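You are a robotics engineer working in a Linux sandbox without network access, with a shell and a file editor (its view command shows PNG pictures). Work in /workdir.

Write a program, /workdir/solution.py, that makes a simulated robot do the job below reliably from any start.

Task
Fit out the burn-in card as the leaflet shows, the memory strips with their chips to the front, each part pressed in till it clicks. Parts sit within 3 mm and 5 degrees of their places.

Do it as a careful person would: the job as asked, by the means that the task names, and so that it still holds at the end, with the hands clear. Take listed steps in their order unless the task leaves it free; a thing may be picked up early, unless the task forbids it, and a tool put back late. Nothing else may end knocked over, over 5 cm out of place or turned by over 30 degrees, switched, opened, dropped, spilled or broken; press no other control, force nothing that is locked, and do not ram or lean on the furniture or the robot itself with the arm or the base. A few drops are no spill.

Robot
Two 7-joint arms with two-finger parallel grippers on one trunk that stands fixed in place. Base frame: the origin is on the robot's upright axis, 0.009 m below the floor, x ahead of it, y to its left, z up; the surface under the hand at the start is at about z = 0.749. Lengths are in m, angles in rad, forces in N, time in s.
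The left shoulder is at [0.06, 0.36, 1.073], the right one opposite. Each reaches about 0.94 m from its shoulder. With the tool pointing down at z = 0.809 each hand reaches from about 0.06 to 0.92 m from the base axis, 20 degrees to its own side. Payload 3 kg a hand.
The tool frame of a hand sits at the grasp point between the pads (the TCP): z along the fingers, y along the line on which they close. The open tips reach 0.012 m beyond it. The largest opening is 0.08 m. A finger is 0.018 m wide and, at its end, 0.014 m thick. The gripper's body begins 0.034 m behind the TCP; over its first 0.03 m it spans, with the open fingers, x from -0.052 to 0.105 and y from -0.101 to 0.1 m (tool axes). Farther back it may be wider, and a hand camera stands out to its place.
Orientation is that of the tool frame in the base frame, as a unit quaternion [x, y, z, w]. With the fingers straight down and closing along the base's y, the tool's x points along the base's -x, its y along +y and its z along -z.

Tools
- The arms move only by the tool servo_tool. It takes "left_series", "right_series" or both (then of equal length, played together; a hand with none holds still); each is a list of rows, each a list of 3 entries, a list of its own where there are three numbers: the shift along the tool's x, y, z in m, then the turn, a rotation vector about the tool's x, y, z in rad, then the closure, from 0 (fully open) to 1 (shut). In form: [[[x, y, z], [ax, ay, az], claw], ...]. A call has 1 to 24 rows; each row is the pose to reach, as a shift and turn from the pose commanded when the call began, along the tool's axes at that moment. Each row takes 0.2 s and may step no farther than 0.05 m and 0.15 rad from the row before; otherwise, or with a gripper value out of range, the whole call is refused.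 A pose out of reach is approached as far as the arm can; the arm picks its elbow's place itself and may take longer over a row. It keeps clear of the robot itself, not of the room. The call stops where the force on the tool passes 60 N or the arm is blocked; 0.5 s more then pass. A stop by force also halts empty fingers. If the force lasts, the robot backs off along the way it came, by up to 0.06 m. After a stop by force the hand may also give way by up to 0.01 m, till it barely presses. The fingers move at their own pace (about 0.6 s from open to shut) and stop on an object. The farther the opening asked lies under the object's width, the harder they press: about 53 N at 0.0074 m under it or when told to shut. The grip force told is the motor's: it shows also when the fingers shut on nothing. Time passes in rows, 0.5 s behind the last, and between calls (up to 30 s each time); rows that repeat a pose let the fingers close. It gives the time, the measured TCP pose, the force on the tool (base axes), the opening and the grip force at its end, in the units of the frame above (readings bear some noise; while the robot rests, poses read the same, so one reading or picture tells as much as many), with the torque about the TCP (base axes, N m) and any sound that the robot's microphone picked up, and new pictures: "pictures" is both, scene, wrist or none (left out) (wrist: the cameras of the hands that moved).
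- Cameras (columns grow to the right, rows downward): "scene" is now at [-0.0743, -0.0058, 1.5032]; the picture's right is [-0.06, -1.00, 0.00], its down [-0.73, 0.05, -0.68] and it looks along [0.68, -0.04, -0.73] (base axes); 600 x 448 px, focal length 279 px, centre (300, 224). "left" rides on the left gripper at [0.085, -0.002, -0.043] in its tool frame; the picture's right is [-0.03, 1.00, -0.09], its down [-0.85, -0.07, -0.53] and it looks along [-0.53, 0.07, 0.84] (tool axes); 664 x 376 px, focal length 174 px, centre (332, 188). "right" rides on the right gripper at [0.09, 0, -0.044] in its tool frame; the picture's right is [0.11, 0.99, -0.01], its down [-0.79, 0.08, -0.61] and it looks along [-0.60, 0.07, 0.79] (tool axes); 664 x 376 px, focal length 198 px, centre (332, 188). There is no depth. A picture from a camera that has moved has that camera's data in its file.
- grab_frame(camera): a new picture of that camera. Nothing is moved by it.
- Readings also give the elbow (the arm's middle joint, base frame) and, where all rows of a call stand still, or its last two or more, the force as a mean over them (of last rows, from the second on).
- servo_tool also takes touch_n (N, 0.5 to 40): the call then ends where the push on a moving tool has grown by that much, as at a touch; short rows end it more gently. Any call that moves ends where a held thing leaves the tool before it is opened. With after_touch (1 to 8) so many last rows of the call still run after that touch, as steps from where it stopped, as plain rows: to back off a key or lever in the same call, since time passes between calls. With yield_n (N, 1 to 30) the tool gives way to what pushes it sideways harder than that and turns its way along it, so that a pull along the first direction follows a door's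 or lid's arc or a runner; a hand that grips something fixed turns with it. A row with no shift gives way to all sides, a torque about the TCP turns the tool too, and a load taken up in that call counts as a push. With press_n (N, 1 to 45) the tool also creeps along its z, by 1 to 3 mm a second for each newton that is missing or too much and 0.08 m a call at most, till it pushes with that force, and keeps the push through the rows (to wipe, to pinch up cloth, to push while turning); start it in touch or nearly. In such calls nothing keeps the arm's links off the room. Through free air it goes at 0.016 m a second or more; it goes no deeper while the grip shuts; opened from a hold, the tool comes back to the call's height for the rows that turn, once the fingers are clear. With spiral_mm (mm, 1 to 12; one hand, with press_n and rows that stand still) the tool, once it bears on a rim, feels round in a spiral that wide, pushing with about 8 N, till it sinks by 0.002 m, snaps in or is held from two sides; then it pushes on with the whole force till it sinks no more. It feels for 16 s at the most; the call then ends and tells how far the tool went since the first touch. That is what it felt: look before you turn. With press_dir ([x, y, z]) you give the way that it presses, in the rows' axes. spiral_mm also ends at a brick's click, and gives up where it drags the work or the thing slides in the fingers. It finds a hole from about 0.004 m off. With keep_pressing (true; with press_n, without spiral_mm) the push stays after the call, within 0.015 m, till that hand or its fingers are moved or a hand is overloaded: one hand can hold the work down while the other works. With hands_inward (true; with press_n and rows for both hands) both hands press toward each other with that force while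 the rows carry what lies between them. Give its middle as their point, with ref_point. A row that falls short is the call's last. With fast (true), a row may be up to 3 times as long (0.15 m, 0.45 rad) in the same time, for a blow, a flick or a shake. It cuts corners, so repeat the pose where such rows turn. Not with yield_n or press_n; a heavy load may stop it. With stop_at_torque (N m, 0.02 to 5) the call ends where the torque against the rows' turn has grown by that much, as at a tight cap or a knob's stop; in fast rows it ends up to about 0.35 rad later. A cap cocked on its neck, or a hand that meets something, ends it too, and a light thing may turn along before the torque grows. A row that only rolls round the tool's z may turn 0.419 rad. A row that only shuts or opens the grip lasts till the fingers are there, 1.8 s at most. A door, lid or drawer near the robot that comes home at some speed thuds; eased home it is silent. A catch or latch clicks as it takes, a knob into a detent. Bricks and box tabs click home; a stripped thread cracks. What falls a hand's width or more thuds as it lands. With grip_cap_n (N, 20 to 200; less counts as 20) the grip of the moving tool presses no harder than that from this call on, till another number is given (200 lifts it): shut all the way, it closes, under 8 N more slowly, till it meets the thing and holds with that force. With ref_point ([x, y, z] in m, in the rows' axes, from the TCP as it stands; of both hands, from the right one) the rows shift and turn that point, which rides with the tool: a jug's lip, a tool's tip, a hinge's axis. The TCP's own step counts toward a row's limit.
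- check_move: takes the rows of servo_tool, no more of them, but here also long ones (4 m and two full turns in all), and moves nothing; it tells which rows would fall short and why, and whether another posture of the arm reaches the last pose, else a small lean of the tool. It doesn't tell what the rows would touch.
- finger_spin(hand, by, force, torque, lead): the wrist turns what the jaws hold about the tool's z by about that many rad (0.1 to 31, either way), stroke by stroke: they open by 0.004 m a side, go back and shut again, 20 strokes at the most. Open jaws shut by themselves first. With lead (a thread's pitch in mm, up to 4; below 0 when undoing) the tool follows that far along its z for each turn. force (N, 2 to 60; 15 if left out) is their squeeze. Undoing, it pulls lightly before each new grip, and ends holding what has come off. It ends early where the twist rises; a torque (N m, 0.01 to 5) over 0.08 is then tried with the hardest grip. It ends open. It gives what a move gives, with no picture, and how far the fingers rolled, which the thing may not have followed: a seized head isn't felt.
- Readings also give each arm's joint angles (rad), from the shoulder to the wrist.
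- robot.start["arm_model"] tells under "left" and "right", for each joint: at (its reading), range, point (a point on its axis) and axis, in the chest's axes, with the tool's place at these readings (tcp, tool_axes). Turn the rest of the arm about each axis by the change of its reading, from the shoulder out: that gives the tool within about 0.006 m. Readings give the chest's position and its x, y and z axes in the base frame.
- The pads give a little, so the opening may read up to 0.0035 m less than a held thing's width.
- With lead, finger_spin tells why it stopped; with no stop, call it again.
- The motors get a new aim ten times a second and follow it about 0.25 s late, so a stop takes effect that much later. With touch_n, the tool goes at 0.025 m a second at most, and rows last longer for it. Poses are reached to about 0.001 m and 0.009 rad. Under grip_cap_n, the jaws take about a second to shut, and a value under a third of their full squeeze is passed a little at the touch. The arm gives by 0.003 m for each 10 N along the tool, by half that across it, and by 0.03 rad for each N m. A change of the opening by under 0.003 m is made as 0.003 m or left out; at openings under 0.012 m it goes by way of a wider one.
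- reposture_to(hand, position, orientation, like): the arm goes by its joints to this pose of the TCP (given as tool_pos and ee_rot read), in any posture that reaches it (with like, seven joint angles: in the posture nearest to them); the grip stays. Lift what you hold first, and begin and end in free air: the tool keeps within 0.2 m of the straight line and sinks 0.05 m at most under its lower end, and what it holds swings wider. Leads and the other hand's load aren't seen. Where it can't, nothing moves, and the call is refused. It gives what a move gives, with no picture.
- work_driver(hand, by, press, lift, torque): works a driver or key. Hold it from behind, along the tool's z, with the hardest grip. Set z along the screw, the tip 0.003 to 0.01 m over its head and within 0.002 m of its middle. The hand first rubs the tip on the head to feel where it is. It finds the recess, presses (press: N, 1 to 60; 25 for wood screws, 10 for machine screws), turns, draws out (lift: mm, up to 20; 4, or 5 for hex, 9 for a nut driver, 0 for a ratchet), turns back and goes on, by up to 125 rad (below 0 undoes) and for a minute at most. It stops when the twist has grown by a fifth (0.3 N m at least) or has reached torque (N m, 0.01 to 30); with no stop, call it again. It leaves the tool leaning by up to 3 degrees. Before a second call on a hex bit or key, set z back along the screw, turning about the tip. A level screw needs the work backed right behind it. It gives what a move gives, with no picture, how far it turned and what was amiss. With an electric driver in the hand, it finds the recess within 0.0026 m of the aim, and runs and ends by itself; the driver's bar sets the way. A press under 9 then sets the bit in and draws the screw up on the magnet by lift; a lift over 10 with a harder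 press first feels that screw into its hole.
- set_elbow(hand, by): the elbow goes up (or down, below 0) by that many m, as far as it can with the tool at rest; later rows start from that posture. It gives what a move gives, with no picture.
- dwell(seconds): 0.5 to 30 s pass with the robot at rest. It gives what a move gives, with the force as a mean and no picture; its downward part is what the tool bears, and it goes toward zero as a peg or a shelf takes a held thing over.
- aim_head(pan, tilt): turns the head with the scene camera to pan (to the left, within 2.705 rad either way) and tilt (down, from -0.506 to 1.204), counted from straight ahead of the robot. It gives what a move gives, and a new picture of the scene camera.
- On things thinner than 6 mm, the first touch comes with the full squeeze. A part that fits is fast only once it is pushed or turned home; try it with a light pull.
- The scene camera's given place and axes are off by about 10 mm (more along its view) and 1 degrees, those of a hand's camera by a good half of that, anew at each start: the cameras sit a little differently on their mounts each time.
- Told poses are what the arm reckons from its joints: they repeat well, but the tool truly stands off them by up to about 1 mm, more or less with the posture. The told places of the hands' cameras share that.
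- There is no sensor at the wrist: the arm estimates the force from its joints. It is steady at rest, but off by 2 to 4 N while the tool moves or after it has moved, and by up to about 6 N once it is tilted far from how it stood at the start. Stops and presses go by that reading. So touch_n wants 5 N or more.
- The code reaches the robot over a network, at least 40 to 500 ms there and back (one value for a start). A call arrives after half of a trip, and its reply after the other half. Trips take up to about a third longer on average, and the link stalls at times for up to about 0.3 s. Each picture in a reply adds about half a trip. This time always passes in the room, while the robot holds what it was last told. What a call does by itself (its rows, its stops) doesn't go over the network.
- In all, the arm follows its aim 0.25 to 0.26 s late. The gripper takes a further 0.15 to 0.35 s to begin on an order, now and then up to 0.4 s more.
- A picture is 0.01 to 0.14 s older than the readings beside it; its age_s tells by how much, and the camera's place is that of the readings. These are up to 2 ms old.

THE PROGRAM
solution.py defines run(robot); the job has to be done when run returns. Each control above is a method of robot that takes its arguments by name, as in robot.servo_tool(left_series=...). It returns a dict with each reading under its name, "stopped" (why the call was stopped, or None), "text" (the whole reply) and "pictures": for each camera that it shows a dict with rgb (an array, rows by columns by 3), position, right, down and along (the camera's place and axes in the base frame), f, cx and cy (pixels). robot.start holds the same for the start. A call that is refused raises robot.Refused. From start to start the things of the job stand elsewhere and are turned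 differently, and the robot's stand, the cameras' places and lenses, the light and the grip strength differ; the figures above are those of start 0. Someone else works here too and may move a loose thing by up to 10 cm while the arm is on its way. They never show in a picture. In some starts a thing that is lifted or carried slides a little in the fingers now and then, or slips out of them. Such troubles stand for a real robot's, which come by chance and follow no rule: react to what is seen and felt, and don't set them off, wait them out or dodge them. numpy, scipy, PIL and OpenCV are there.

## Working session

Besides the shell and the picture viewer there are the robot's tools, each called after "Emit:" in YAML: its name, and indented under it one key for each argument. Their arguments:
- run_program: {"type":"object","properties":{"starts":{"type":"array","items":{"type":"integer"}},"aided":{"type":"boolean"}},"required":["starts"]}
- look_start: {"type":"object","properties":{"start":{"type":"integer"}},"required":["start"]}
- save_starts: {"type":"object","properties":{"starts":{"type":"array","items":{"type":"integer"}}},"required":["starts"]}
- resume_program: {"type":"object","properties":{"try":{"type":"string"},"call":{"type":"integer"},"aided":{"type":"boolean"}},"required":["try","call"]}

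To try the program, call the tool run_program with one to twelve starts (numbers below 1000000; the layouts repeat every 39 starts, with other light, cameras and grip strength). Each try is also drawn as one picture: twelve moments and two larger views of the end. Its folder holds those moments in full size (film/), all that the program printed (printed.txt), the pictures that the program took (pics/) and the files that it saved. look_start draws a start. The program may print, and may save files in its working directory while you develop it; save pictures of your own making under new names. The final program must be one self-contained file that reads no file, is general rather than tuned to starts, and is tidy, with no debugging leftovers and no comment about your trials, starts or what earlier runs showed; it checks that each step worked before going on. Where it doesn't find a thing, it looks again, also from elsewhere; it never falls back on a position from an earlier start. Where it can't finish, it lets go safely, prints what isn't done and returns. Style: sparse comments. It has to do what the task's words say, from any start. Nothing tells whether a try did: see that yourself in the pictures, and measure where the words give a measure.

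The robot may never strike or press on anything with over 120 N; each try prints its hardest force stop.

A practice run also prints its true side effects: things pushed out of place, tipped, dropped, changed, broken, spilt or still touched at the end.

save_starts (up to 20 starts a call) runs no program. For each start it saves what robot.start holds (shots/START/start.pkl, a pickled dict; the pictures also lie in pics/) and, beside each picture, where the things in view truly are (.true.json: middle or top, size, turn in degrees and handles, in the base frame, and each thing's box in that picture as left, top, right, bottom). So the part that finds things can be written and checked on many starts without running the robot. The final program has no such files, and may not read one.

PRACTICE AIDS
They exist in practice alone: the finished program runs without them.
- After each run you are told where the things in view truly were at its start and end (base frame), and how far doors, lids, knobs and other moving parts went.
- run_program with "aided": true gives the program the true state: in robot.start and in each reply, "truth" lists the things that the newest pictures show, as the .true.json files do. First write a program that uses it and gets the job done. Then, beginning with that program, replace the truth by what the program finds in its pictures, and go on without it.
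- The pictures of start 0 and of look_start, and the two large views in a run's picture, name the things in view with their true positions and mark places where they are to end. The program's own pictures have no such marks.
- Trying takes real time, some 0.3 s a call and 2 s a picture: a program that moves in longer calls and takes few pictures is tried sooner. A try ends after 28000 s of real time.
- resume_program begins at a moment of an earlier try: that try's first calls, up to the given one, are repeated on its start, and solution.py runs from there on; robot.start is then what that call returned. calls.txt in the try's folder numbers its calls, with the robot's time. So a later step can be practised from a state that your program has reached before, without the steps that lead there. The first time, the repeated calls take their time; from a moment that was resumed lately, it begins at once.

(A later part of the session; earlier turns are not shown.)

```bash
cd /workdir && sed -n 268,286p src/60_job.py; cat src/20_models.py src/45_bench.py
```

```text
                log('  meeting', (T[:3, 3] - self.station).round(), [o and round(float(o[0]), 1) for o in offers], grip[:3, 3], grip[:3, 2])  #D
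                return T, grip
        log('  offers', [o and round(float(o[0]), 1) for o in offers], len(options))  #D
        raise Trouble("it can't be fitted as it is held")

    # ------------------------------------------------------------ handling

    def pick(self):
        bench, shape = self.bench, self.shape
        for lead, poses in self.sightings():
            solids, margin, ways = [apply(T, shape.corners) for T in poses], 12 if self.kind == 'strip' else 5, []
            for T, solid in zip(poses, solids):
                bench.chart(solids, margin, [other for other in solids if other is not solid])
                ways += self.ways_to_pick(T)
            ways.sort(key=lambda way: way.cost)
            bench.chart()
            for way in ways[:5] + ways[5:100:5]:
                arm, T, pose = way.arm, way.part, way.part @ way.grip
                if arm.reaches(pose):


# ---------------------------------------------------------------- the things, at their nominal size

COLOURS = {'mat': (110, 138, 165), 'base': (130, 130, 135), 'board': (45, 100, 62), 'slot': (40, 40, 40), 'hole': (85, 85, 85),
           'white': (200, 200, 200), 'jack': (175, 60, 50), 'orange': (220, 120, 48), 'brown': (175, 100, 52),
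           'yellow': (225, 190, 48), 'red': (208, 52, 56), 'brass': (210, 170, 65), 'navy': (30, 55, 120),
           'dark': (52, 52, 54), 'green': (30, 105, 56), 'steel': (150, 150, 150), 'alloy': (135, 150, 165),
           'grey': (145, 148, 158)}
METALS = {'steel', 'alloy', 'brass'}
FAINT = {'base', 'board', 'hole'}
BY_HUE = {'slot', 'brown', 'orange', 'yellow', 'red', 'brass', 'green'}
CHIPS = np.arange(-3.5, 4) * 15.12

# A part's z points away from its socket; its origin is the middle of its body.
MODELS = {
    'strip': [('green', box(0, .7, -15, 15, 132.8, 1.2)), ('white', box(31, 1.3, -2.3, 10.2, 40.5, .2))]
             + [('dark', box(x, -.55, -4.1, 10, 10.4, 1.3)) for x in CHIPS],
    'relay': [('orange', box(0, 0, -11.4, 11.4, 22.8, 16.2, 1.3)), ('dark', box(0, 0, -17.4, -11, 18, 12))],
    'fuse': [('yellow', box(0, 0, -6.1, 3.3, 17.6, 4, .4)), ('yellow', box(0, 0, 3.3, 6.1, 18.6, 4.9, .4))]
            + [('steel', box(x, 0, -12.8, -5.5, 5.3, .8)) for x in (-4.6, 4.6)],
    'flash': [('brown', box(0, 0, -6.9, 6.8, 31, 26.9, 1.4)), ('navy', box(0, 0, -8.8, -6.9, 34, 27.8)),
              ('dark', box(0, 0, -15, -8.8, 26, 18)), ('dark', box(0, 0, 6, 7.05, 19.1, 14.1))]
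             + [('steel', box(x, 0, 6, 7.4, 3.7, 18)) for x in (-11.25, 11.25)],
    'sink': [('alloy', box(0, 0, -11, -7, 28, 28))] + [('alloy', box(0, 4.35 * k, -7, 11, 28, 2)) for k in range(-3, 4)],
    'link': [('red', box(0, 0, -8.9, 8.9, 28.9, 9, 2.1))] + [('brass', rod(x, 0, -18.4, -8.4, 1.75)) for x in (-9.5, 9.5)],
    'holder': [('grey', box(0, 0, 0, 5, 198.3, 105.1)), ('grey', box(-79.4, 26.6, 5, 10, 19.4, 25.4))]
              + [('grey', box(x, 26.6, 5, 10, 25.3, 33.4)) for x in (20.6, 75.4)]
              + [('grey', box(x, -31, 5, 15, 10, 29.7)) for x in (-75, -25)]
              + [('grey', box(x, -31, 5, 12, 7.4, 21.5)) for x in (30, 75)],
}

# The leaflet's steps: part, and the middle of each socket's mouth in the card's frame (z from its board).
STEPS = [('strip', [(-22, y, 8.1) for y in (70, 45, 20, -5)]),
         ('relay', [(83, 60, 7.3)]),
         ('fuse', [(83, 22, 7.8), (83, -5, 7.8)]),
         ('flash', [(-76, -52, 7.3), (-26, -52, 7.3)]),
         ('sink', [(24, -52, 5.9)]),
         ('link', [(77, -36, 9.5), (77, -64, 9.5)])]
# Heights over the mat of the card's board and of the middle of a strip in its rack.
BOARD, RACKED = 13.8, 20.8
# How far each part goes into its socket, and the size of the body by which it is held.
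PLUNGE = {'strip': 6.8, 'relay': 6, 'fuse': 6.5, 'flash': 6.2, 'sink': 3.9, 'link': 9.5}
BODY = {'strip': (132.8, 2.4, 30), 'relay': (22.8, 16.2, 22.8), 'fuse': (18.2, 4.4, 12.1),
        'flash': (31, 26.9, 13.7), 'sink': (28, 28, 22), 'link': (28.9, 9, 17.8)}


def card_solids():
    solids = [('base', box(0, 0, -BOARD, -1.6, 208, 169)), ('board', box(0, 0, -1.6, 0, 206, 166))]
    sockets = {'strip': ('slot', 139.8, 8.3, None), 'relay': ('white', 25, 19, (19, 13)),
               'fuse': ('white', 21.4, 8.2, None), 'flash': ('white', 33, 25, (27, 19)), 'sink': ('slot', 34.6, 34.6, None)}
    latch = box(0, 0, 0, 21.8, 4.3, 7.3)
    for kind, mouths in STEPS:
        for x, y, z in mouths:
            if kind == 'link':
                solids += [('jack', rod(x + side * 9.5, y, 0, z, 6.1)) for side in (-1, 1)]
                continue
            material, width, depth, hole = sockets[kind]
            solids.append((material, box(x, y, 0, z, width, depth)))
            if hole:
                solids.append(('hole', box(x, y, z, z + .01, *hole)))
            if kind == 'strip':
                solids += [('white', apply(frame([x + side * 70, y, -1.6], turn(Y * side * 10.6)), latch))
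                           for side in (-1, 1)]
    return solids


def hand_solids(gap):
    """The hand in its tool frame; the last four solids are the fingers."""
    solids = [np.vstack([box(0, 0, -35, -34, 36, 196), box(0, 0, -100, -50, 62, 204)]),
              box(-38, 0, -100, -45.5, 28, 34), rod(0, 0, -220, -100, 56),
              apply(frame([87, 0, -43], turn(-Y * 34)), box(0, 0, -28, 0, 27, 32)),
              np.vstack([box(30, 0, -95, -78, 1, 24), box(85, 0, -72, -58, 1, 24)])]
    for side in (-1, 1):
        root = box(0, side * (gap / 2 + 8.5), -10, -9, 18, 12)
        solids += [box(0, side * (gap / 2 + 7), -9.5, 12, 18, 14),
                   np.vstack([root, box(0, side * (gap / 2 + 20), -36, -30, 21, 14)])]
    return solids


# ---------------------------------------------------------------- the bench

class Bench:
    """What is known of the card, the plug holder and everything else on the bench."""

    def __init__(self):
        self.card, self.table, self.scale, self.holder = frame([650, 0, 755]), 755 - BOARD, 1., None
        self.fitted, self.pairs, self.cloud = [], [], np.zeros((0, 3))
        self.chart()

    def shape(self, kind):
        return shape_of(kind, self.scale)

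    def seats(self, kind, mouth):
        """The poses in which a part may sit in its socket."""
        corners = self.shape(kind).corners
        foot = corners[corners[:, 2] < corners[:, 2].min() + .1].mean(0)
        seat = self.card @ frame((mouth - PLUNGE[kind] * Z) * self.scale - foot)
        return seat @ BOTH_WAYS[:1 if kind == 'strip' else 2]

    def card_solids(self):
        solids = [(material, points * self.scale) for material, points in card_solids()]
        return solids + [solid for kind, T in self.fitted for solid in placed(self.shape(kind).solids, T)]

    def known(self):
        holder = [] if self.holder is None else placed(self.shape('holder').solids, self.holder)
        return placed(self.card_solids(), self.card) + holder

    def see(self, shots):
        """Takes in stereo pairs of shots."""
        points = np.vstack([stereo(a, b) for a, b in zip(shots[::2], shots[1::2])])
        points = np.vstack([self.cloud, points[points[:, 2] > self.table + 3]])
        _, distinct = np.unique((points / 1.4).astype(int) @ [2 ** 24, 2 ** 12, 1], return_index=True)
        self.cloud = without_strays(carve(points[distinct], shots), self.table)
        self.chart()

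    def beside(self, solids, margin):
        """The cloud without the points over or under the solids."""
        return self.cloud[Relief(*AREA).add_solids(solids).grown(margin).depth(self.cloud) < -500]

    def chart(self, modelled=(), margin=5, others=()):
        """Draws the height maps, in which the others stand in for the cloud at the modelled solids."""
        self.exact = Relief(*AREA, self.table).add_solids([points for _, points in self.known()] + list(others))
        cloud = self.beside([apply(self.card, self.card_solids()[0][1]), *modelled], margin)
        self.seen = Relief(*AREA).add_points(cloud[self.exact.grown(4).depth(cloud) < 0])
        heights = np.maximum(self.seen.heights, np.where(self.exact.heights > self.table + .1, self.exact.heights, -1e3))
        self.near, self.wide = Relief(*AREA, heights).grown(3), Relief(*AREA, np.maximum(heights, self.table)).grown(12)

    def crowding(self, poses, gap):
        """A cost for how near the hand comes to things in each pose; endless where it would hit them."""
        costs = []
        for k in range(0, len(poses), 200):
            fingers, body = (apply(poses[k:k + 200], points) for points in hand_points(round(gap)))
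            hits = (self.exact.depth(fingers).max(1) > .5) | (self.near.depth(body).max(1) > 0)
            hits |= body[..., 2].min(1) < self.table + 3
            cost = np.clip(self.near.depth(fingers), 0, 6).sum(1) / 120 + np.clip(self.seen.depth(fingers), 0, 8).sum(1) / 25
            costs += list(np.where(hits, np.inf, cost + np.clip(self.wide.depth(body).max(1), 0, 12) / 8))
        return np.array(costs)

    def in_sight(self, place, eyes):
        rays = place + 12 * Z + unit(eyes - place)[:, None] * np.arange(45, 200, 4)[:, None]
        return (self.near.depth(rays) > 0).sum(1) < 2


@lru_cache
def shape_of(kind, scale):
    return Shape(MODELS[kind], scale, {'holder': 3, 'strip': 2}.get(kind, 1.2))


def placed(solids, T):
    return [(material, apply(T, points)) for material, points in solids]


# ---------------------------------------------------------------- ways to hold a part

AREA = (200, -750), (1200, 750), 1.5
SLACK = 7


def skin(solids, spacing):
    points, random = [], np.random.default_rng(0)
    for corners in solids:
        for a, b, c in corners[ConvexHull(corners).simplices]:
            points += list(random.dirichlet([.5] * 3, int(2 * norm(np.cross(b - a, c - a)) / spacing ** 2)) @ [a, b, c])
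    _, distinct = np.unique(np.round(np.array(points) / spacing), axis=0, return_index=True)
    return np.vstack([*solids, np.array(points)[distinct]])


@lru_cache
def hand_points(gap):
    solids = hand_solids(gap)
    return skin(solids[-4:], 3.5), skin(solids[:-4], 15)


@lru_cache
def hand_relief(gap):
    """The room that a hand takes up while it comes along its z and closes to the gap."""
    area, solids = ((-200, -200), (200, 200), .5), hand_solids(gap)
    relief = Relief(*area).add_solids(solids[-4:] + hand_solids(gap + SLACK)[-4:]).grown(1.2)
    relief.heights = np.maximum(relief.heights, Relief(*area).add_solids(solids[:-4]).grown(2.5).heights)
    return relief


def hold_costs(grips, half):
    """Costs of tool poses in a part's frame: for a weak hold, and for pressing the part in like that."""
    weak, awkward = [], []
    for grip in grips:
        across = np.eye(3)[abs(grip[:3, 1]).argmax()]
        face = face_points(tuple(half * (1 - across)))
        x, _, z = ((face - grip[:3, 3]) @ grip[:3, :3]).T
        contact = face[(abs(x) < 8.4) & (z > -9.5) & (z < 11.6)]
        share = min(len(contact) / np.prod(np.minimum(4 * half * (1 - across) + 1, 34)), 1)
        middle, extent = (contact.mean(0), norm(contact.std(0)) + .1) if len(contact) else (half, .1)
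        weak.append(.6 * (1 / share - 1) + norm(middle) / 40 if share > .15 else np.inf)
        awkward.append(6 * norm(middle[:2]) / half[0] + 4 / extent + 8 * (1 + grip[2, 2]) if grip[2, 2] < -.74 else np.inf)
    return np.array(weak), np.array(awkward)


@lru_cache
def face_points(half):
    return np.array(list(itertools.product(*[np.linspace(-h, h, int(4 * h) + 1) for h in half])))


@lru_cache
def grips_of(kind, scale):
    """For each way of closing on the part: the width, tool poses in the part's frame, and their two costs."""
    half, groups = np.array(BODY[kind]) * scale / 2, []
    sides = (0, 10, 20, 32, 45) if kind == 'strip' else (0, 4, 8, 10, 12)
    offsets = itertools.product(sorted({*sides, *np.negative(sides)}), [0], np.array([-7, -4, -2.5, -1.7, -.8, .8, 2, 4, 6.5]) - 12)
    offsets = frame(list(offsets))
    for axis in (Y, Z) if kind == 'strip' else (X, Y):
        width, start = 2 * half @ axis, Y if axis[2] else -Z
        turns = [turn(axis * k) @ np.c_[np.cross(way * axis, start), way * axis, start]
                 for k in range(0, 360, 10) for way in (1, -1)]
        grips = (frame(R=np.array(turns))[:, None] @ offsets).reshape(-1, 4, 4)
        closed = Relief((-200, -200), (200, 200), .5).add_solids(hand_solids(width + 2.6))
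        grips = grips[[closed.depth(apply(T, shape_of(kind, scale).edge)).max() < -2 for T in inv(grips)]]
        weak, awkward = hold_costs(grips, half)
        groups.append((width, *(each[weak < np.inf] for each in (grips, weak, awkward))))
    return groups


def rough_grips(shape, T):
    """For each direction of closing, the width of the part at T and tool poses that hold it anyhow."""
    corners = apply(T, shape.corners) - T[:3, 3]
    offsets = frame(list(itertools.product((-6, 0, 6), [0], (-8, -11.2, -10.5 - corners[:, 2].max() / 2))))
    for azimuth in range(0, 360, 15):
        turns = np.array([tool(azimuth, tilt) for tilt in (-24, -12, 0, 15, 30, 45)])
        span = corners @ turns[0, :, 1]
        if np.ptp(span) < 55:
            middle = T[:3, 3] + turns[0, :, 1] * (span.min() + span.max()) / 2
            yield np.ptp(span), (frame(middle, turns)[:, None] @ offsets).reshape(-1, 4, 4)


def best_takers(grips, width, takers, room=0):
    """For each grip, the cheapest of the takers (cost, width, grip) for which it leaves room, and the cost."""
    costs, choices = np.full(len(grips), np.inf), np.zeros(len(grips), int)
    points = np.vstack([*hand_points(round(width)), hand_points(round(width + SLACK))[0]])
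    tips = np.array([(x, y * (width / 2 + 1), z) for x in (-8, 8) for y in (-1, 1) for z in (-9, 2, 11)])
    for index, (cost, other_width, other) in enumerate(takers):
        apart = np.degrees(np.arccos(np.clip(grips[:, :3, 2] @ other[:3, 2], -1, 1)))
        total = cost + ((apart - 85) / 35) ** 2
        k = np.flatnonzero((apart > 45) & (total < costs - .1))
        for some in (tips, points[::12], points):
            k = k[hand_relief(other_width).depth(apply(inv(other) @ grips[k], some)).max(1) < -room]
        costs[k], choices[k] = total[k], index
    return costs, choices
```

```bash
cd /workdir && cat src/40_parts.py
```

```text
# ---------------------------------------------------------------- finding the parts

TONES = (36, 36, 24)
FLAT = (3, 3, .3, .01, .01, 2)
BOTH_WAYS = frame(R=turn([0 * Z, 180 * Z]))
FACES_UP = turn([[0, 0, 0], [90, 0, 0], [0, 90, 0], [180, 0, 0], [-90, 0, 0], [0, -90, 0]])


def tone_of(rgb):
    r, g, b = np.moveaxis(np.log(rgb + 14 + .25 * rgb.max(-1, keepdims=True)), -1, 0)
    bins = (r - g + 1) / .07, (g - b + 1) / .07, (np.log(rgb.mean(-1) + 14) - 2.6) / .14
    return np.ravel_multi_index([k.astype(int) for k in bins], TONES, mode='clip')


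def tone_shares(tones):
    counts = np.bincount(tones.ravel(), minlength=np.prod(TONES)).reshape(TONES) / max(tones.size, 1)
    return ndimage.gaussian_filter(counts, .7).ravel().astype(np.float32)


@lru_cache
def tones_of(material):
    """How often a material shows each tone under varied dye, shade and glare."""
    random, count, colour = np.random.default_rng(0), 200000, np.array(COLOURS[material])
    dyed = np.maximum(random.normal(colour, .035 * colour + .1 * np.ptp(colour), (count, 3)), 0)
    shade = np.exp(random.uniform(*((-1.7, .6) if material in METALS else (-1.2, .2)), (count, 1)))
    glare = random.exponential(40 if colour.max() > 150 else 15, (count, 1))
    return tone_shares(tone_of(np.minimum(np.hypot(dyed * shade, glare), 300)))


def colour_odds(shot, materials, known, surroundings, window=np.s_[:, :]):
    """Log odds that each pixel shows each material, and neither the surroundings nor one of the known solids."""
    tones = tone_of(np.maximum((shot.smooth()[window] / 16) ** 2 - 8, 0))
    usual = tone_shares(tones[surroundings[window] > 0])[tones] + 2e-5
    for material in {material for material, _ in known} - METALS:
        cover = np.zeros_like(shot.open)
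        for points in (points for other, points in known if other == material):
            shot.paint(cover, points, 1)
        usual += cv2.dilate(cover, None)[window] * tones_of(material)[tones]
    odds = [np.log(np.clip(tones_of(material)[tones] / usual, .7 if material in METALS else .1, 10)) for material in materials]
    return np.array(odds) * shot.open[window]


def edge_field(image):
    """The strength (up to 1) and doubled direction of the edge at each pixel."""
    dx, dy = np.atleast_3d(cv2.Sobel(image, -1, 1, 0), cv2.Sobel(image, -1, 0, 1))
    xx, xy, yy = (dx * dx).sum(2), (dx * dy).sum(2), (dy * dy).sum(2)
    return np.dstack([yy - xx, -2 * xy]) / (xx + yy + 3000)[..., None]


class Evidence:
    """Rates poses of a shape near a place by colours and edges."""

    def __init__(self, shots, shape, place, known):
        self.shape, self.views = shape, []
        radius = norm(shape.corners, axis=1).max() + 45
        for shot in shots:
            if not shot.sees(place + 25 * CORNERS).any():
                continue
            outline = shot.project(place + CORNERS * [radius, radius, 25])
            low, high = np.clip([outline.min(0), outline.max(0)], 0, shot.open.shape[::-1]).astype(int)
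            window = np.s_[low[1]:high[1], low[0]:high[0]]
            surroundings = shot.open.copy()
            shot.paint(surroundings, place + rod(0, 0, -5, 15, radius - 42), 0)
            odds = colour_odds(shot, shape.materials, known, surroundings, window)
            field = edge_field(shot.smooth()[window]) * shot.open[window][..., None]
            matrix = shot.matrix - np.outer([*low, 0], shot.matrix[2])
            self.views.append((shot.eye, matrix, odds, field))

    @lru_cache(4)
    def blurred(self, blur):
        return [(cv2.GaussianBlur(np.vstack(odds), (0, 0), blur), cv2.GaussianBlur(field, (0, 0), blur))
                for _, _, odds, field in self.views]

    def rate(self, poses, blur):
        """Sums the colour odds over the faces and the agreement along the edges, as a mean over the views."""
        faces, materials, areas, edges, along, lengths = self.shape.aspects
        points = np.c_[np.vstack([faces, edges, along]), np.arange(len(faces) + 2 * len(edges)) < len(faces) + len(edges)]
        colours = outlines = np.zeros(len(poses))
        for (eye, matrix, odds, _), (stack, field) in zip(self.views, self.blurred(blur)):
            sight = (np.einsum('ni,nij->nj', eye - poses[:, :3, 3], poses[:, :3, :3]) @ SIGHTS.T).argmax(1)
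            q = np.swapaxes(matrix @ poses, 0, 1).astype(np.float32) @ points.T.astype(np.float32)
            f, e, a = np.split(q, [len(faces), len(faces) + len(edges)], 2)
            rows = np.clip(f[1] / f[2], 0, odds.shape[1] - 1) + (materials * odds.shape[1]).astype(np.float32)
            colours = colours + (cv2.remap(stack, f[0] / f[2], rows, cv2.INTER_LINEAR) * areas[sight]).sum(1)
            uv = e[:2] / e[2]
            du, dv = a[:2] - uv * a[2]
            c, s = cv2.split(cv2.remap(field, *uv, cv2.INTER_LINEAR))
            found = (c * (du * du - dv * dv) + 2 * s * du * dv) / (du * du + dv * dv + 1)
            outlines = outlines + ((found - .15) * lengths[sight]).sum(1)
        return (colours + 8 * outlines) / max(len(self.views), 1)


def search_poses(evidence, seeds, spread, table=0, axes=np.eye(3), free=1):
    """Climbs from the seeds along the free axes, dropping the worse ones; gives the best distinct poses."""
    random, size = np.random.default_rng(0), np.ptp(evidence.shape.corners, axis=0)
    steps = np.r_[1, 1, 1, [160 / norm(size)] * 3] * free * np.kron(np.eye(2), axes)
    corners = evidence.shape.corners[ConvexHull(evidence.shape.corners).vertices]
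    scores = np.concatenate([evidence.rate(seeds[k:k + 1000], 2) for k in range(0, len(seeds), 1000)])
    seeds = seeds[np.argsort(-scores)[:200]]
    for keep, children, strides, blur in ((60, 6, (spread, spread / 2, 2, 2), 2), (24, 14, (2, 2, 1.5, 1.5), 1.4),
                                          (5, 24, (1.2, 1, .8, .6, .4, .3), .7)):
        for stride in strides:
            moves = random.normal(0, stride, (len(seeds) * children, 7))
            moves[::children] = 0
            tries = nudged(np.repeat(seeds, children, 0), moves[:, :6] @ steps.T)
            tries = tries @ frame(R=turn(moves[:, 6:] * X * np.min(free) * 80 / norm(size[1:])))
            sunk = np.maximum(table - 1.5 - (tries[:, 2, :3] @ corners.T).min(1) - tries[:, 2, 3], 0)
            scores = (evidence.rate(tries, blur) - 40 * sunk).reshape(len(seeds), children)
            seeds = tries[np.arange(len(seeds)) * children + scores.argmax(1)]
        ranked, kept = seeds[np.argsort(-scores.max(1))], []
        while len(ranked) and len(kept) < keep:
            kept.append(ranked[0])
            alike = (ranked[:, :3, 2] @ ranked[0, :3, 2] > .96) & (abs(ranked[:, :3, 0] @ ranked[0, :3, 0]) > .96)
            ranked = ranked[~alike | (norm(ranked[:, :3, 3] - ranked[0, :3, 3], axis=1) > 2.5)]
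        seeds = np.array(kept)
    return seeds


def levelled(shape, T):
    """The pose turned so that the shape lies on its nearest broad side."""
    hull = ConvexHull(shape.corners)
    a, b, c = np.moveaxis(shape.corners[hull.simplices], 1, 0)
    normals = hull.equations[norm(np.cross(b - a, c - a), axis=1) > hull.area / 25, :3] @ T[:3, :3].T
    return nudged(T, np.r_[0, 0, 0, swing(normals[normals[:, 2].argmin()], -Z)])


def best_fit(shots, evidence, poses, spread, axes=np.eye(3)):
    """Fits the poses to the edges, then shakes the best one out of any false hold."""
    fits = [fit_edges(shots, evidence.shape, T, spread, axes) for T in poses]
    ratings = evidence.rate(np.array([T for T, _ in fits]), .7)
    best = fits[np.argmax(ratings / (abs(ratings).max() + 1) + [share for _, share in fits])]
    for shake in np.random.default_rng(0).normal(0, .6, (10, 6)) * np.minimum(spread, 3) @ np.kron(np.eye(2), axes).T:
        if .3 < best[1] < .72:
            fit = fit_edges(shots, evidence.shape, nudged(best[0], shake), spread, axes)
            best = max(best, fit, key=lambda each: each[1])
    return best


def resting_poses(shape, place, faces, offsets, pitch):
    rests = frame(np.outer(-(faces[:, 2] @ shape.corners.T).min(1), Z), faces)
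    yaws = frame(place, turn(np.outer(range(0, 360, pitch), Z)))
    return (yaws[:, None, None] @ frame(list(itertools.product(*offsets)))[:, None] @ rests).reshape(-1, 4, 4)


def locate(shots, shape, place, table, known):
    """The likeliest pose of a part lying near the place, and the share of its edges that agree."""
    if np.ptp(shape.corners) > 100:
        seeds = resting_poses(shape, place, FACES_UP[[1, 4]], ((-18, 0, 18), range(-30, 31, 6), (-3, 12)), 8)
    else:
        seeds = resting_poses(shape, place, FACES_UP, ((-6, 0, 6), (-6, 0, 6), (-4, 2, 10)), 15)
    evidence = Evidence(shots[::2], shape, place, known)
    T, share = best_fit(shots, evidence, search_poses(evidence, seeds, 4, table), [2, 2, 2, 8, 8, 8])
    rest, rest_share = best_fit(shots, evidence, [levelled(shape, T)], [2, 2, 2, .01, .01, 8])
    return (rest, rest_share) if rest_share > share - .05 and norm(difference(rest, T)[3:]) < 15 else (T, share)


def locate_holder(shots, shape, place, table):
    seeds = resting_poses(shape, [*place[:2], table], FACES_UP[:1], (range(-30, 31, 10), range(-30, 31, 10), [0]), 6)
    evidence = Evidence(shots[::2], shape, place, ())
    T = search_poses(evidence, seeds, 4, free=[1, 1, 0, 0, 0, 1])[0]
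    return max((fit_edges(shots, shape, T @ way, FLAT) for way in BOTH_WAYS), key=lambda fit: fit[1])


def stripes(grey):
    fine = 12 * (cv2.GaussianBlur(grey, (0, 0), .5) - cv2.GaussianBlur(grey, (0, 0), .9))
    order = norm(cv2.GaussianBlur(edge_field(fine[..., None]), (0, 0), 1.5), axis=2)
    return 5 * cv2.morphologyEx(order, cv2.MORPH_OPEN, np.ones((12, 12))) ** 2


def likely_places(shots, kind, middle, reach, known):
    """Places within reach where the kind's colour, or the heat sink's fins, stand out; the best first."""
    material, cell = MODELS[kind][0][0], 2.5
    size = {'holder': 55, 'strip': 40, 'fuse': 4}.get(kind, 7) / cell
    levels, half = (5, 14, 22, 30), int(reach / cell)
    sums = np.zeros((len(levels), 2 * half + 1, 2 * half + 1, 2), np.float32)
    for shot in shots:
        v, u = np.indices(shot.open.shape)
        steepness = np.maximum(-np.dstack([u, v, shot.open]) @ inv(shot.matrix[:, :3])[2], 0)
        weight = np.minimum(220 * steepness / (shot.eye[2] - middle[2]), 1.2) ** 4 * shot.open
        look = shot.smooth()[..., 1] if kind == 'sink' else np.maximum(colour_odds(shot, [material], known, shot.open)[0], -.5)
        image = np.dstack([look, weight]).astype(np.float32)
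        for total, level in zip(sums, levels):
            value, weight = cv2.split(shot.flatten(image, frame(middle + level * Z), cell / 2, [2 * half] * 2))
            total += cv2.pyrDown(np.dstack([(stripes(value) if kind == 'sink' else value) * weight, weight]))
    means = sums[..., 0] / (sums[..., 1] + .3)
    scores = np.max([cv2.GaussianBlur(mean, (0, 0), size) - cv2.GaussianBlur(mean, (0, 0), 2.5 * size) for mean in means], 0)
    v, u = np.nonzero((scores == ndimage.maximum_filter(scores, 17)) & (scores > .03) & (means.max(0) > -.3))
    offsets = np.c_[u - half, v - half, 0 * u + 5] * cell
    return middle + offsets[np.argsort(-scores[v, u] / (1 + (norm(offsets, axis=1) / (.7 * reach)) ** 4))]


def greenness(shot):
    r, g, b = cv2.split(shot.smooth())
    return np.clip((g - np.maximum(r, b)) / 8, 0, 1)


def standing_strips(shots, place, table, scale):
    """The poses of the upright strips near the place, found by their bright top edges."""
    greens, lines, strips = [greenness(shot) for shot in shots], [], []
    ridges = [green * np.minimum(.3 + cv2.morphologyEx(green * shot.smooth()[..., 1], cv2.MORPH_TOPHAT, np.ones((5, 5))) / 25, 1)
              for shot, green in zip(shots, greens)]
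    for level in range(29, 46, 2):
        middle = np.r_[place[:2], table + level]
        total, count = cv2.split(sum(shot.flatten(np.dstack([ridge * shot.open, shot.open]), frame(middle), 1, (140, 140))
                                     for shot, ridge in zip(shots, ridges)))
        mean = total / np.maximum(count, .6 * len(shots))
        for yaw in np.arange(0, 180, .75):
            rows = cv2.warpAffine(mean, cv2.getRotationMatrix2D((140, 140), yaw, 1), mean.shape)
            rows = cv2.blur(rows, (2 * int(67 * scale) + 1, 1), borderType=cv2.BORDER_CONSTANT)
            lines += [(rows[v].max(), frame(middle, turn(Z * yaw)) @ frame([rows[v].argmax() - 140, v - 140, -14 * scale]))
                      for v in np.flatnonzero(rows.max(1) > .65)]
    chips = np.array([(x, 0, z) for x in CHIPS for z in (2, 5)]) * scale
    for _, T in sorted(lines, key=lambda line: -line[0]):
        if all(abs((T - other)[:3, 3] @ other[:3, 1]) > 12 for other in strips):
            sides = [(unit(shot.eye - T[:3, 3]) @ T[:3, 1], sample(green, shot.project(apply(T, chips))[None]).mean())
                     for shot, green in zip(shots, greens)]
            vote = sum(side ** 3 * (green - .4) for side, green in sides)
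            strips.append(T @ frame(R=turn(Z * 180 * (vote < 0))))
    return strips


def refine_strips(shots, shape, strips, racked):
    """Fits the upright strips, either way round, to shots of their two sides; racked is their height in the rack."""
    masks, fits = [shot.open for shot in shots], []
    for T in strips:
        for shot, mask in zip(shots, masks):
            nearer = [other for other in strips if (other - T)[:3, 3] @ T[:3, 1] * ((shot.eye - T[:3, 3]) @ T[:3, 1]) > 0]
            shot.open = mask.copy()
            shot.cover([apply(other, shape.corners) for other in nearer] + [apply(T, box(0, 0, -18, -8, 140, 3))])
        rises, spread = ([racked - T[2, 3]], [2, 2, .05, .5, .05, 1]) if abs(racked - T[2, 3]) < 5.5 else ([-2, 0, 2], [2] * 6)
        starts = T @ frame(list(itertools.product([0], (-1, 0, 1), rises)))[:, None] @ BOTH_WAYS
        T, share = best_fit(shots, Evidence(shots, shape, T[:3, 3], ()), starts.reshape(-1, 4, 4), spread, T[:3, :3])
        fits.append((nudged(T @ frame(4 * Z), np.r_[0, 0, 0, swing(T[:3, 2], Z)]) @ frame(-4 * Z), share))
    for shot, mask in zip(shots, masks):
        shot.open = mask
    return fits


def change(before, after):
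    """The share of the view in which the mat got covered between two shots from one place."""
    differs = (abs(np.log(before.smooth() / after.smooth())).max(2) > .1) * before.bare * after.open
    return cv2.morphologyEx(differs, cv2.MORPH_OPEN, np.ones((11, 11))).mean()


def locate_held(shots, shape, poses, mismatch):
    """A part's pose in the tool frame, from the other hand's shots, which share a shift of about the mismatch."""
    def residuals(x):
        for shot in shots:
            shot.correct(shot.camera.error + np.r_[x[6:], 0, 0, 0])
        return misses(shots, matches, nudged(T, x))

    slides = itertools.product(range(-6, 7, 3), [0], range(-6, 13, 3), [0], range(-48, 49, 8), [0])
    slides = nudged(np.eye(4), np.array(list(slides)))
    evidence = Evidence(shots, shape, poses[0][:3, 3], ())
    found = search_poses(evidence, np.vstack([slides @ T for T in poses]), 1.5, free=[1, .2, 1, 0, 1, 0])
    T, _ = best_fit(shots, evidence, [*poses, *found], [2, 1, 2, 1, 5, 1])
    x = np.zeros(9)
    for reach in (4, 3, 2, 1.5, 1.2):
        matches = [match_edges(shot, shape, nudged(T, x), reach) for shot in shots]
        x, _ = solve(residuals, x, 0, [2, 1, 2, 2, 5, 2] + [mismatch] * 3, reach / 4)
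        errors = residuals(x)
    return nudged(T, x), agreement(errors * .7, matches)
```

```bash
cd /workdir && sed -n 250,271p src/60_job.py; cat src/10_geometry.py src/30_camera.py
```

```text
    def meeting(self, giver):
        """A low, free pose of the part for handing it over, and the other hand's grip on it."""
        taker, options = giver.other, []
        leans = np.array(list(itertools.product((-15, 0, 15), (-30, -15, 0, 15), (-30, 0, 30))))
        shifts = np.array(list(itertools.product((-35, 0, 25, 70), range(-120, 121, 60), (55, 70, 90, 125))))
        extra = np.add.outer(norm(shifts[:, :2], axis=1) / 400 + shifts[:, 2] / 50, norm(leans, axis=1) / 100).ravel()
        offers = [self.taker_for(giver, lambda grip: grip[:3, 1] @ axis > .9, -.4) for axis in (X, Y, Z, -X, -Y, -Z)]
        for cost, _, grip in filter(None, offers):
            a, b = giver.grip[:3, 2], grip[:3, 2]
            up, across = -unit(a + b), unit(b - a) * giver.side
            poses = frame(self.station + shifts[:, None], turn(leans) @ np.array([np.cross(across, up), across, up])).reshape(-1, 4, 4)
            strain = np.max([giver.strain(poses @ giver.grip), *map(taker.strain, [poses @ grip, *taker.approach(poses @ grip)])], 0)
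            options += [(strain[k] + extra[k] + cost / 3, poses[k], grip) for k in np.flatnonzero(strain < .9)]
        options.sort(key=lambda option: option[0])
        free = ((T, grip) for _, T, grip in options[:100] + options[100:2000:10]
                if self.bench.crowding(np.array([T @ giver.grip, T @ grip, *taker.approach(T @ grip)]), 50).max() < .3)
        for T, grip in itertools.islice(free, 0, 40, 4):
            if giver.reaches(T @ giver.grip) and taker.reaches(T @ grip):
                log('  meeting', (T[:3, 3] - self.station).round(), [o and round(float(o[0]), 1) for o in offers], grip[:3, 3], grip[:3, 2])  #D
                return T, grip
        log('  offers', [o and round(float(o[0]), 1) for o in offers], len(options))  #D
        raise Trouble("it can't be fitted as it is held")
"""Fits out the burn-in card. Lengths are in mm, angles in degrees, poses are 4 x 4 matrices."""
import contextlib
import itertools
from collections import namedtuple
from functools import cached_property, lru_cache

import cv2
import numpy as np
from scipy import ndimage
from scipy.spatial import ConvexHull
from scipy.spatial.transform import Rotation

X, Y, Z = np.eye(3)
CORNERS = np.array(list(itertools.product((-1, 1), repeat=3)))
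norm = np.linalg.norm
SIGHTS = np.array([v / norm(v) for v in itertools.product(range(-3, 4), repeat=3) if max(np.abs(v)) == 3])


class Trouble(Exception):
    """A step didn't work out."""


# ---------------------------------------------------------------- geometry

def unit(v):
    return v / (norm(v, axis=-1, keepdims=True) + 1e-12)


def turn(vector):
    return Rotation.from_rotvec(vector, degrees=True).as_matrix()


def turn_of(R):
    return Rotation.from_matrix(R).as_rotvec(degrees=True)


def frame(p=(0, 0, 0), R=np.eye(3)):
    p = np.asarray(p, float)
    T = np.zeros(np.broadcast_shapes(p.shape[:-1], R.shape[:-2]) + (4, 4))
    T[..., :3, :3], T[..., :3, 3], T[..., 3, 3] = R, p, 1
    return T


def inv(T):
    return np.linalg.inv(T)


def apply(T, points):
    return points @ np.swapaxes(T[..., :3, :3], -1, -2) + (T[..., None, :3, 3] if T.ndim > 2 else T[:3, 3])


def shifted(T, by):
    return frame(T[..., :3, 3] + by, T[..., :3, :3])


def nudged(T, x):
    """T shifted by x[:3] and turned about its own origin by x[3:6]."""
    return frame(T[..., :3, 3] + x[..., :3], turn(x[..., 3:6]) @ T[..., :3, :3])


def difference(A, B):
    return np.concatenate([A[..., :3, 3] - B[:3, 3], turn_of(A[..., :3, :3] @ B[:3, :3].T)], -1)


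def heading(v):
    return np.degrees(np.arctan2(v[..., 1], v[..., 0]))


def wrap(degrees):
    return (degrees + 180) % 360 - 180


def angle(a, b, axis):
    return np.degrees(np.arctan2((np.cross(a, b) * axis).sum(-1), (a * b).sum(-1)))


def swing(a, b):
    """The shortest turn from direction a to direction b."""
    axis = np.cross(a, b)
    return unit(axis) * np.degrees(np.arctan2(norm(axis), a @ b))


def tool(azimuth, tilt=0):
    """Tool axes with the camera toward azimuth; a tilt over 0 raises the camera."""
    return turn(Z * azimuth) @ turn(-Y * tilt) @ np.diag([1., -1, -1])


def box(x, y, low, high, width, depth, bevel=0):
    half = np.array([width, depth, high - low]) / 2
    points = np.vstack([CORNERS * (half - bevel * (1 - e)) for e in np.eye(3)]) if bevel else CORNERS * half
    return points + [x, y, (low + high) / 2]


def rod(x, y, low, high, radius):
    a = np.arange(12) * np.pi / 6
    return np.vstack([np.c_[x + radius * np.cos(a), y + radius * np.sin(a), 0 * a + z] for z in (low, high)])


def solve(residuals, x, prior, spread, soft, rounds=3):
    """Robust least squares with x held near prior by spread; gives x and its covariance."""
    for _ in range(rounds):
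        r = residuals(x)
        J = np.array([residuals(x + e * .01) - r for e in np.eye(len(x))]).T / .01
        weighted = J.T / (1 + (r / soft) ** 2)
        cov = inv(weighted @ J + np.diag(np.power(spread, -2.)))
        x = x - cov @ (weighted @ r + (x - prior) / np.square(spread))
    return x, cov


class Shape:
    """Convex solids, each as (material, corner points), with samples along their edges."""

    def __init__(self, solids, scale=1., spacing=1.5):
        self.solids = [(material, points * scale) for material, points in solids]
        self.materials, self.spacing = sorted({material for material, _ in solids}), spacing
        self.hulls = [ConvexHull(points) for _, points in self.solids]
        self.corners = np.vstack([points for _, points in self.solids])
        planes = [np.unique(hull.equations.round(5), axis=0) for hull in self.hulls]
        self.planes = np.vstack(planes)
        self.first = np.cumsum([0] + [len(p) for p in planes])[:-1]
        rows = []
        for (material, points), hull in zip(self.solids, self.hulls):
            for face, side in itertools.product(range(0 if material in FAINT else hull.nsimplex), range(3)):
                other = hull.neighbors[face, side]
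                n1, n2 = hull.equations[[face, other], :3]
                if other < face or n1 @ n2 > .999:
                    continue
                a, b = points[np.delete(hull.simplices[face], side)]
                count = int(norm(b - a) / spacing + .3)
                rows += [[*(a + (b - a) * (k + .5) / count), *unit(b - a), *n1, *n2, material in BY_HUE]
                         for k in range(count)]
        self.edge, self.along, self.n1, self.n2, by_hue = np.split(np.reshape(rows, (-1, 13)), [3, 6, 9, 12], 1)
        self.by_hue = by_hue[:, 0] > 0

    def depth(self, points):
        """How deep each point lies in each solid."""
        return -np.maximum.reduceat(points @ self.planes[:, :3].T + self.planes[:, 3], self.first, 1)

    def hides(self, points, eye):
        a = points @ self.planes[:, :3].T + self.planes[:, 3] + .02
        b = self.planes[:, :3] @ eye + self.planes[:, 3] + .02
        t = a / (a - b + 1e-12)
        enter = np.maximum.reduceat(np.where(b < a, t, 0), self.first, 1)
        leave = np.minimum.reduceat(np.where(b >= a, t, 1), self.first, 1)
        return (np.maximum(enter, 0) < leave).any(1)

    def visible_edges(self, eye):
        sight = unit(eye - self.edge)
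        a, b = (sight * self.n1).sum(1), (sight * self.n2).sum(1)
        crease = ~self.by_hue & (a > .3) & (b > .3) & ((self.n1 * self.n2).sum(1) < .5)
        k = np.flatnonzero((a * b < 0) | crease)
        return k[~self.hides(self.edge[k], eye)]

    @cached_property
    def aspects(self):
        """Samples of the faces and of the edges, and the area or length that each stands for from each of SIGHTS."""
        random, points, areas, materials = np.random.default_rng(0), [], [], []
        density = 2500 / sum(hull.area for hull in self.hulls)
        for (material, corners), hull in zip(self.solids, self.hulls):
            for (a, b, c), plane in zip(corners[hull.simplices], hull.equations):
                area = norm(np.cross(b - a, c - a)) / 2
                count = int(area * density) + 1
                points += list(random.dirichlet([1, 1, 1], count) @ [a, b, c])
                areas += [plane[:3] * area / count] * count
                materials += [self.materials.index(material)] * count
        points, materials = np.array(points), np.array(materials)
        seen = np.maximum(SIGHTS @ np.transpose(areas), 0) * [~self.hides(points, sight * 500) for sight in SIGHTS]
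        faces, face_weights = thin_out(np.c_[points, materials * 1e3], seen, 150)
        seen = np.array([np.bincount(self.visible_edges(sight * 500), minlength=len(self.edge)) for sight in SIGHTS])
        edges, edge_weights = thin_out(np.c_[self.edge, abs(self.along) * 1e3], seen * self.spacing, 110)
        return points[faces], materials[faces], face_weights, self.edge[edges], self.along[edges], edge_weights


def thin_out(points, weights, count):
    """Evenly spread picks among the points, each with the weights of the points nearest to it."""
    used = weights.astype(bool).mean(0) > .03
    picks, distance, owner = [], np.where(used, np.inf, 0), np.zeros(len(points), int)
    while len(picks) < count and distance.any():
        picks.append(distance.argmax())
        away = norm(points - points[picks[-1]], axis=1)
        owner[away < distance] = len(picks) - 1
        distance = np.minimum(distance, away)
    return picks, ((weights * used) @ np.eye(len(picks))[owner]).astype(np.float32)


# ---------------------------------------------------------------- pictures

class Camera:
    """What is learnt about a camera: the error of its told pose, its colour balance and the mat's look."""

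    def __init__(self):
        self.error = np.zeros(6)
        self.gain = np.ones(3, np.float32)
        self.mat = np.array(COLOURS['mat'])


class Shot:
    def __init__(self, picture, camera, base):
        self.rgb, self.f, self.camera = picture['rgb'], picture['f'], camera
        self.open = np.ones(self.rgb.shape[:2], np.uint8)
        self.centre = np.array([picture['cx'], picture['cy']]) - .5
        axes = np.array([picture['right'], picture['down'], picture['along']]).T
        self.told = base @ frame(np.array(picture['position']) * 1000, turn(turn_of(axes)))
        self.correct(camera.error)

    def correct(self, error):
        self.pose = self.told @ frame(error[:3], turn(error[3:]))
        self.eye = self.pose[:3, 3]
        lens = np.array([[self.f, 0, self.centre[0]], [0, self.f, self.centre[1]], [0, 0, 1]])
        self.matrix = lens @ inv(self.pose)[:3]

    def project(self, points):
        q = points @ self.matrix[:, :3].T + self.matrix[:, 3]
        return q[..., :2] / np.maximum(q[..., 2:], 1)

    def sees(self, points):
        ahead = (points - self.eye) @ self.pose[:3, 2] > 20
        return ahead & (sample(self.open, self.project(points)[None], cv2.INTER_NEAREST)[0] > 0)

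    def paint(self, image, points, value):
        if ((points - self.eye) @ self.pose[:3, 2]).max() > 20:
            outline = cv2.convexHull(np.clip(self.project(points) * 16, -3e5, 3e5).astype(np.int32))
            cv2.fillConvexPoly(image, outline, value, shift=4)

    def flatten(self, image, T, cell, half):
        """The image as it would lie on T's xy plane, half cells to each side of its origin."""
        H = self.matrix @ T @ np.array([[cell, 0, -cell * half[0]], [0, cell, -cell * half[1]], [0, 0, 0], [0, 0, 1]])
        size = 2 * int(half[0]) + 1, 2 * int(half[1]) + 1
        flat = cv2.warpPerspective(image, H, size, flags=cv2.INTER_LINEAR | cv2.WARP_INVERSE_MAP)
        flat[np.add.outer(np.arange(size[1]) * H[2, 1], np.arange(size[0]) * H[2, 0]) + H[2, 2] < 20] = 0
        return flat

    def cover(self, solids):
        """Takes the solids out of the open part of the view."""
        mask = np.ones_like(self.open)
        for points in solids:
            self.paint(mask, points, 0)
        self.open &= cv2.erode(mask, np.ones((5, 5), np.uint8), borderValue=0)

    @cached_property
    def bare(self):
        """1 where the bare mat shows."""
        r, g, b = cv2.split(np.log((cv2.blur(self.rgb, (3, 3)) + 5.) / (self.camera.mat + 5)))
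        mask = (abs(r - g) < .07) & (abs(g - b) < .05) & (g > -.5) & (g < .25)
        return cv2.morphologyEx(mask * self.open, cv2.MORPH_OPEN, None)

    @lru_cache(40)
    def smooth(self):
        return cv2.GaussianBlur(np.sqrt(self.rgb * self.camera.gain + 8) * 16, (0, 0), .6)


def sample(image, uv, how=cv2.INTER_LINEAR):
    return cv2.remap(image, np.asarray(uv, np.float32), None, how)


def match_edges(shot, shape, T, reach):
    """Edge samples of the shape with the nearest image edge to each, and how many were looked for."""
    k = shape.visible_edges(apply(inv(T), shot.eye))
    if len(k):
        k = k[shot.sees(apply(T, shape.edge[k]))]
    if not len(k):
        return np.zeros((0, 3)), np.zeros((0, 2)), np.zeros((0, 2)), 0
    uv = shot.project(apply(T, shape.edge[k]))
    along = unit(shot.project(apply(T, shape.edge[k] + shape.along[k] * .1)) - uv)
    across = along[:, ::-1] * [1, -1]
    steps = np.arange(-reach - .5, reach + .51, .125)
    line, image = uv[:, None] + across[:, None] * steps[:, None], shot.smooth()
    profile = sum(sample(image, line + along[:, None] * side, cv2.INTER_CUBIC) for side in (-.7, 0, .7)) / 3
    hue = shape.by_hue[k]
    profile[hue] = 1.5 * (profile[hue] - profile[hue].mean(2, keepdims=True))
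    slope, steps = norm(profile[:, 8:] - profile[:, :-8], axis=2), steps[5:-5]
    peaks = slope[:, 1:-1] * ((slope[:, 1:-1] >= slope[:, 2:]) & (slope[:, 1:-1] > slope[:, :-2]))
    best = (peaks * np.exp(-.5 * (steps / reach) ** 2)).argmax(1)
    found = peaks[np.arange(len(k)), best] > 6
    return shape.edge[k][found], (uv + across * steps[best, None])[found], across[found], len(k)


def misses(shots, matches, T, scale=1.):
    return np.concatenate([((shot.project(apply(T, points * scale)) - uv) * across).sum(1)
                           for shot, (points, uv, across, _) in zip(shots, matches)])


def agreement(errors, matches):
    return (abs(errors) < .6).sum() / max(sum(match[3] for match in matches), 10)


def fit_edges(shots, shape, start, spread, axes=np.eye(3), reaches=(2, 1.5, 1.2, 1.2)):
    """Refines a pose within spread (along axes); also gives the share of the edges that agree."""
    basis, x, T = np.kron(np.eye(2), axes), np.zeros(6), start
    for reach in reaches:
        matches = [match_edges(shot, shape, T, reach) for shot in shots]
        x, _ = solve(lambda v: misses(shots, matches, nudged(start, basis @ v)), x, 0, spread, reach / 4, 2)
        T = nudged(start, basis @ x)
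    return T, agreement(misses(shots, matches, T), matches)
```

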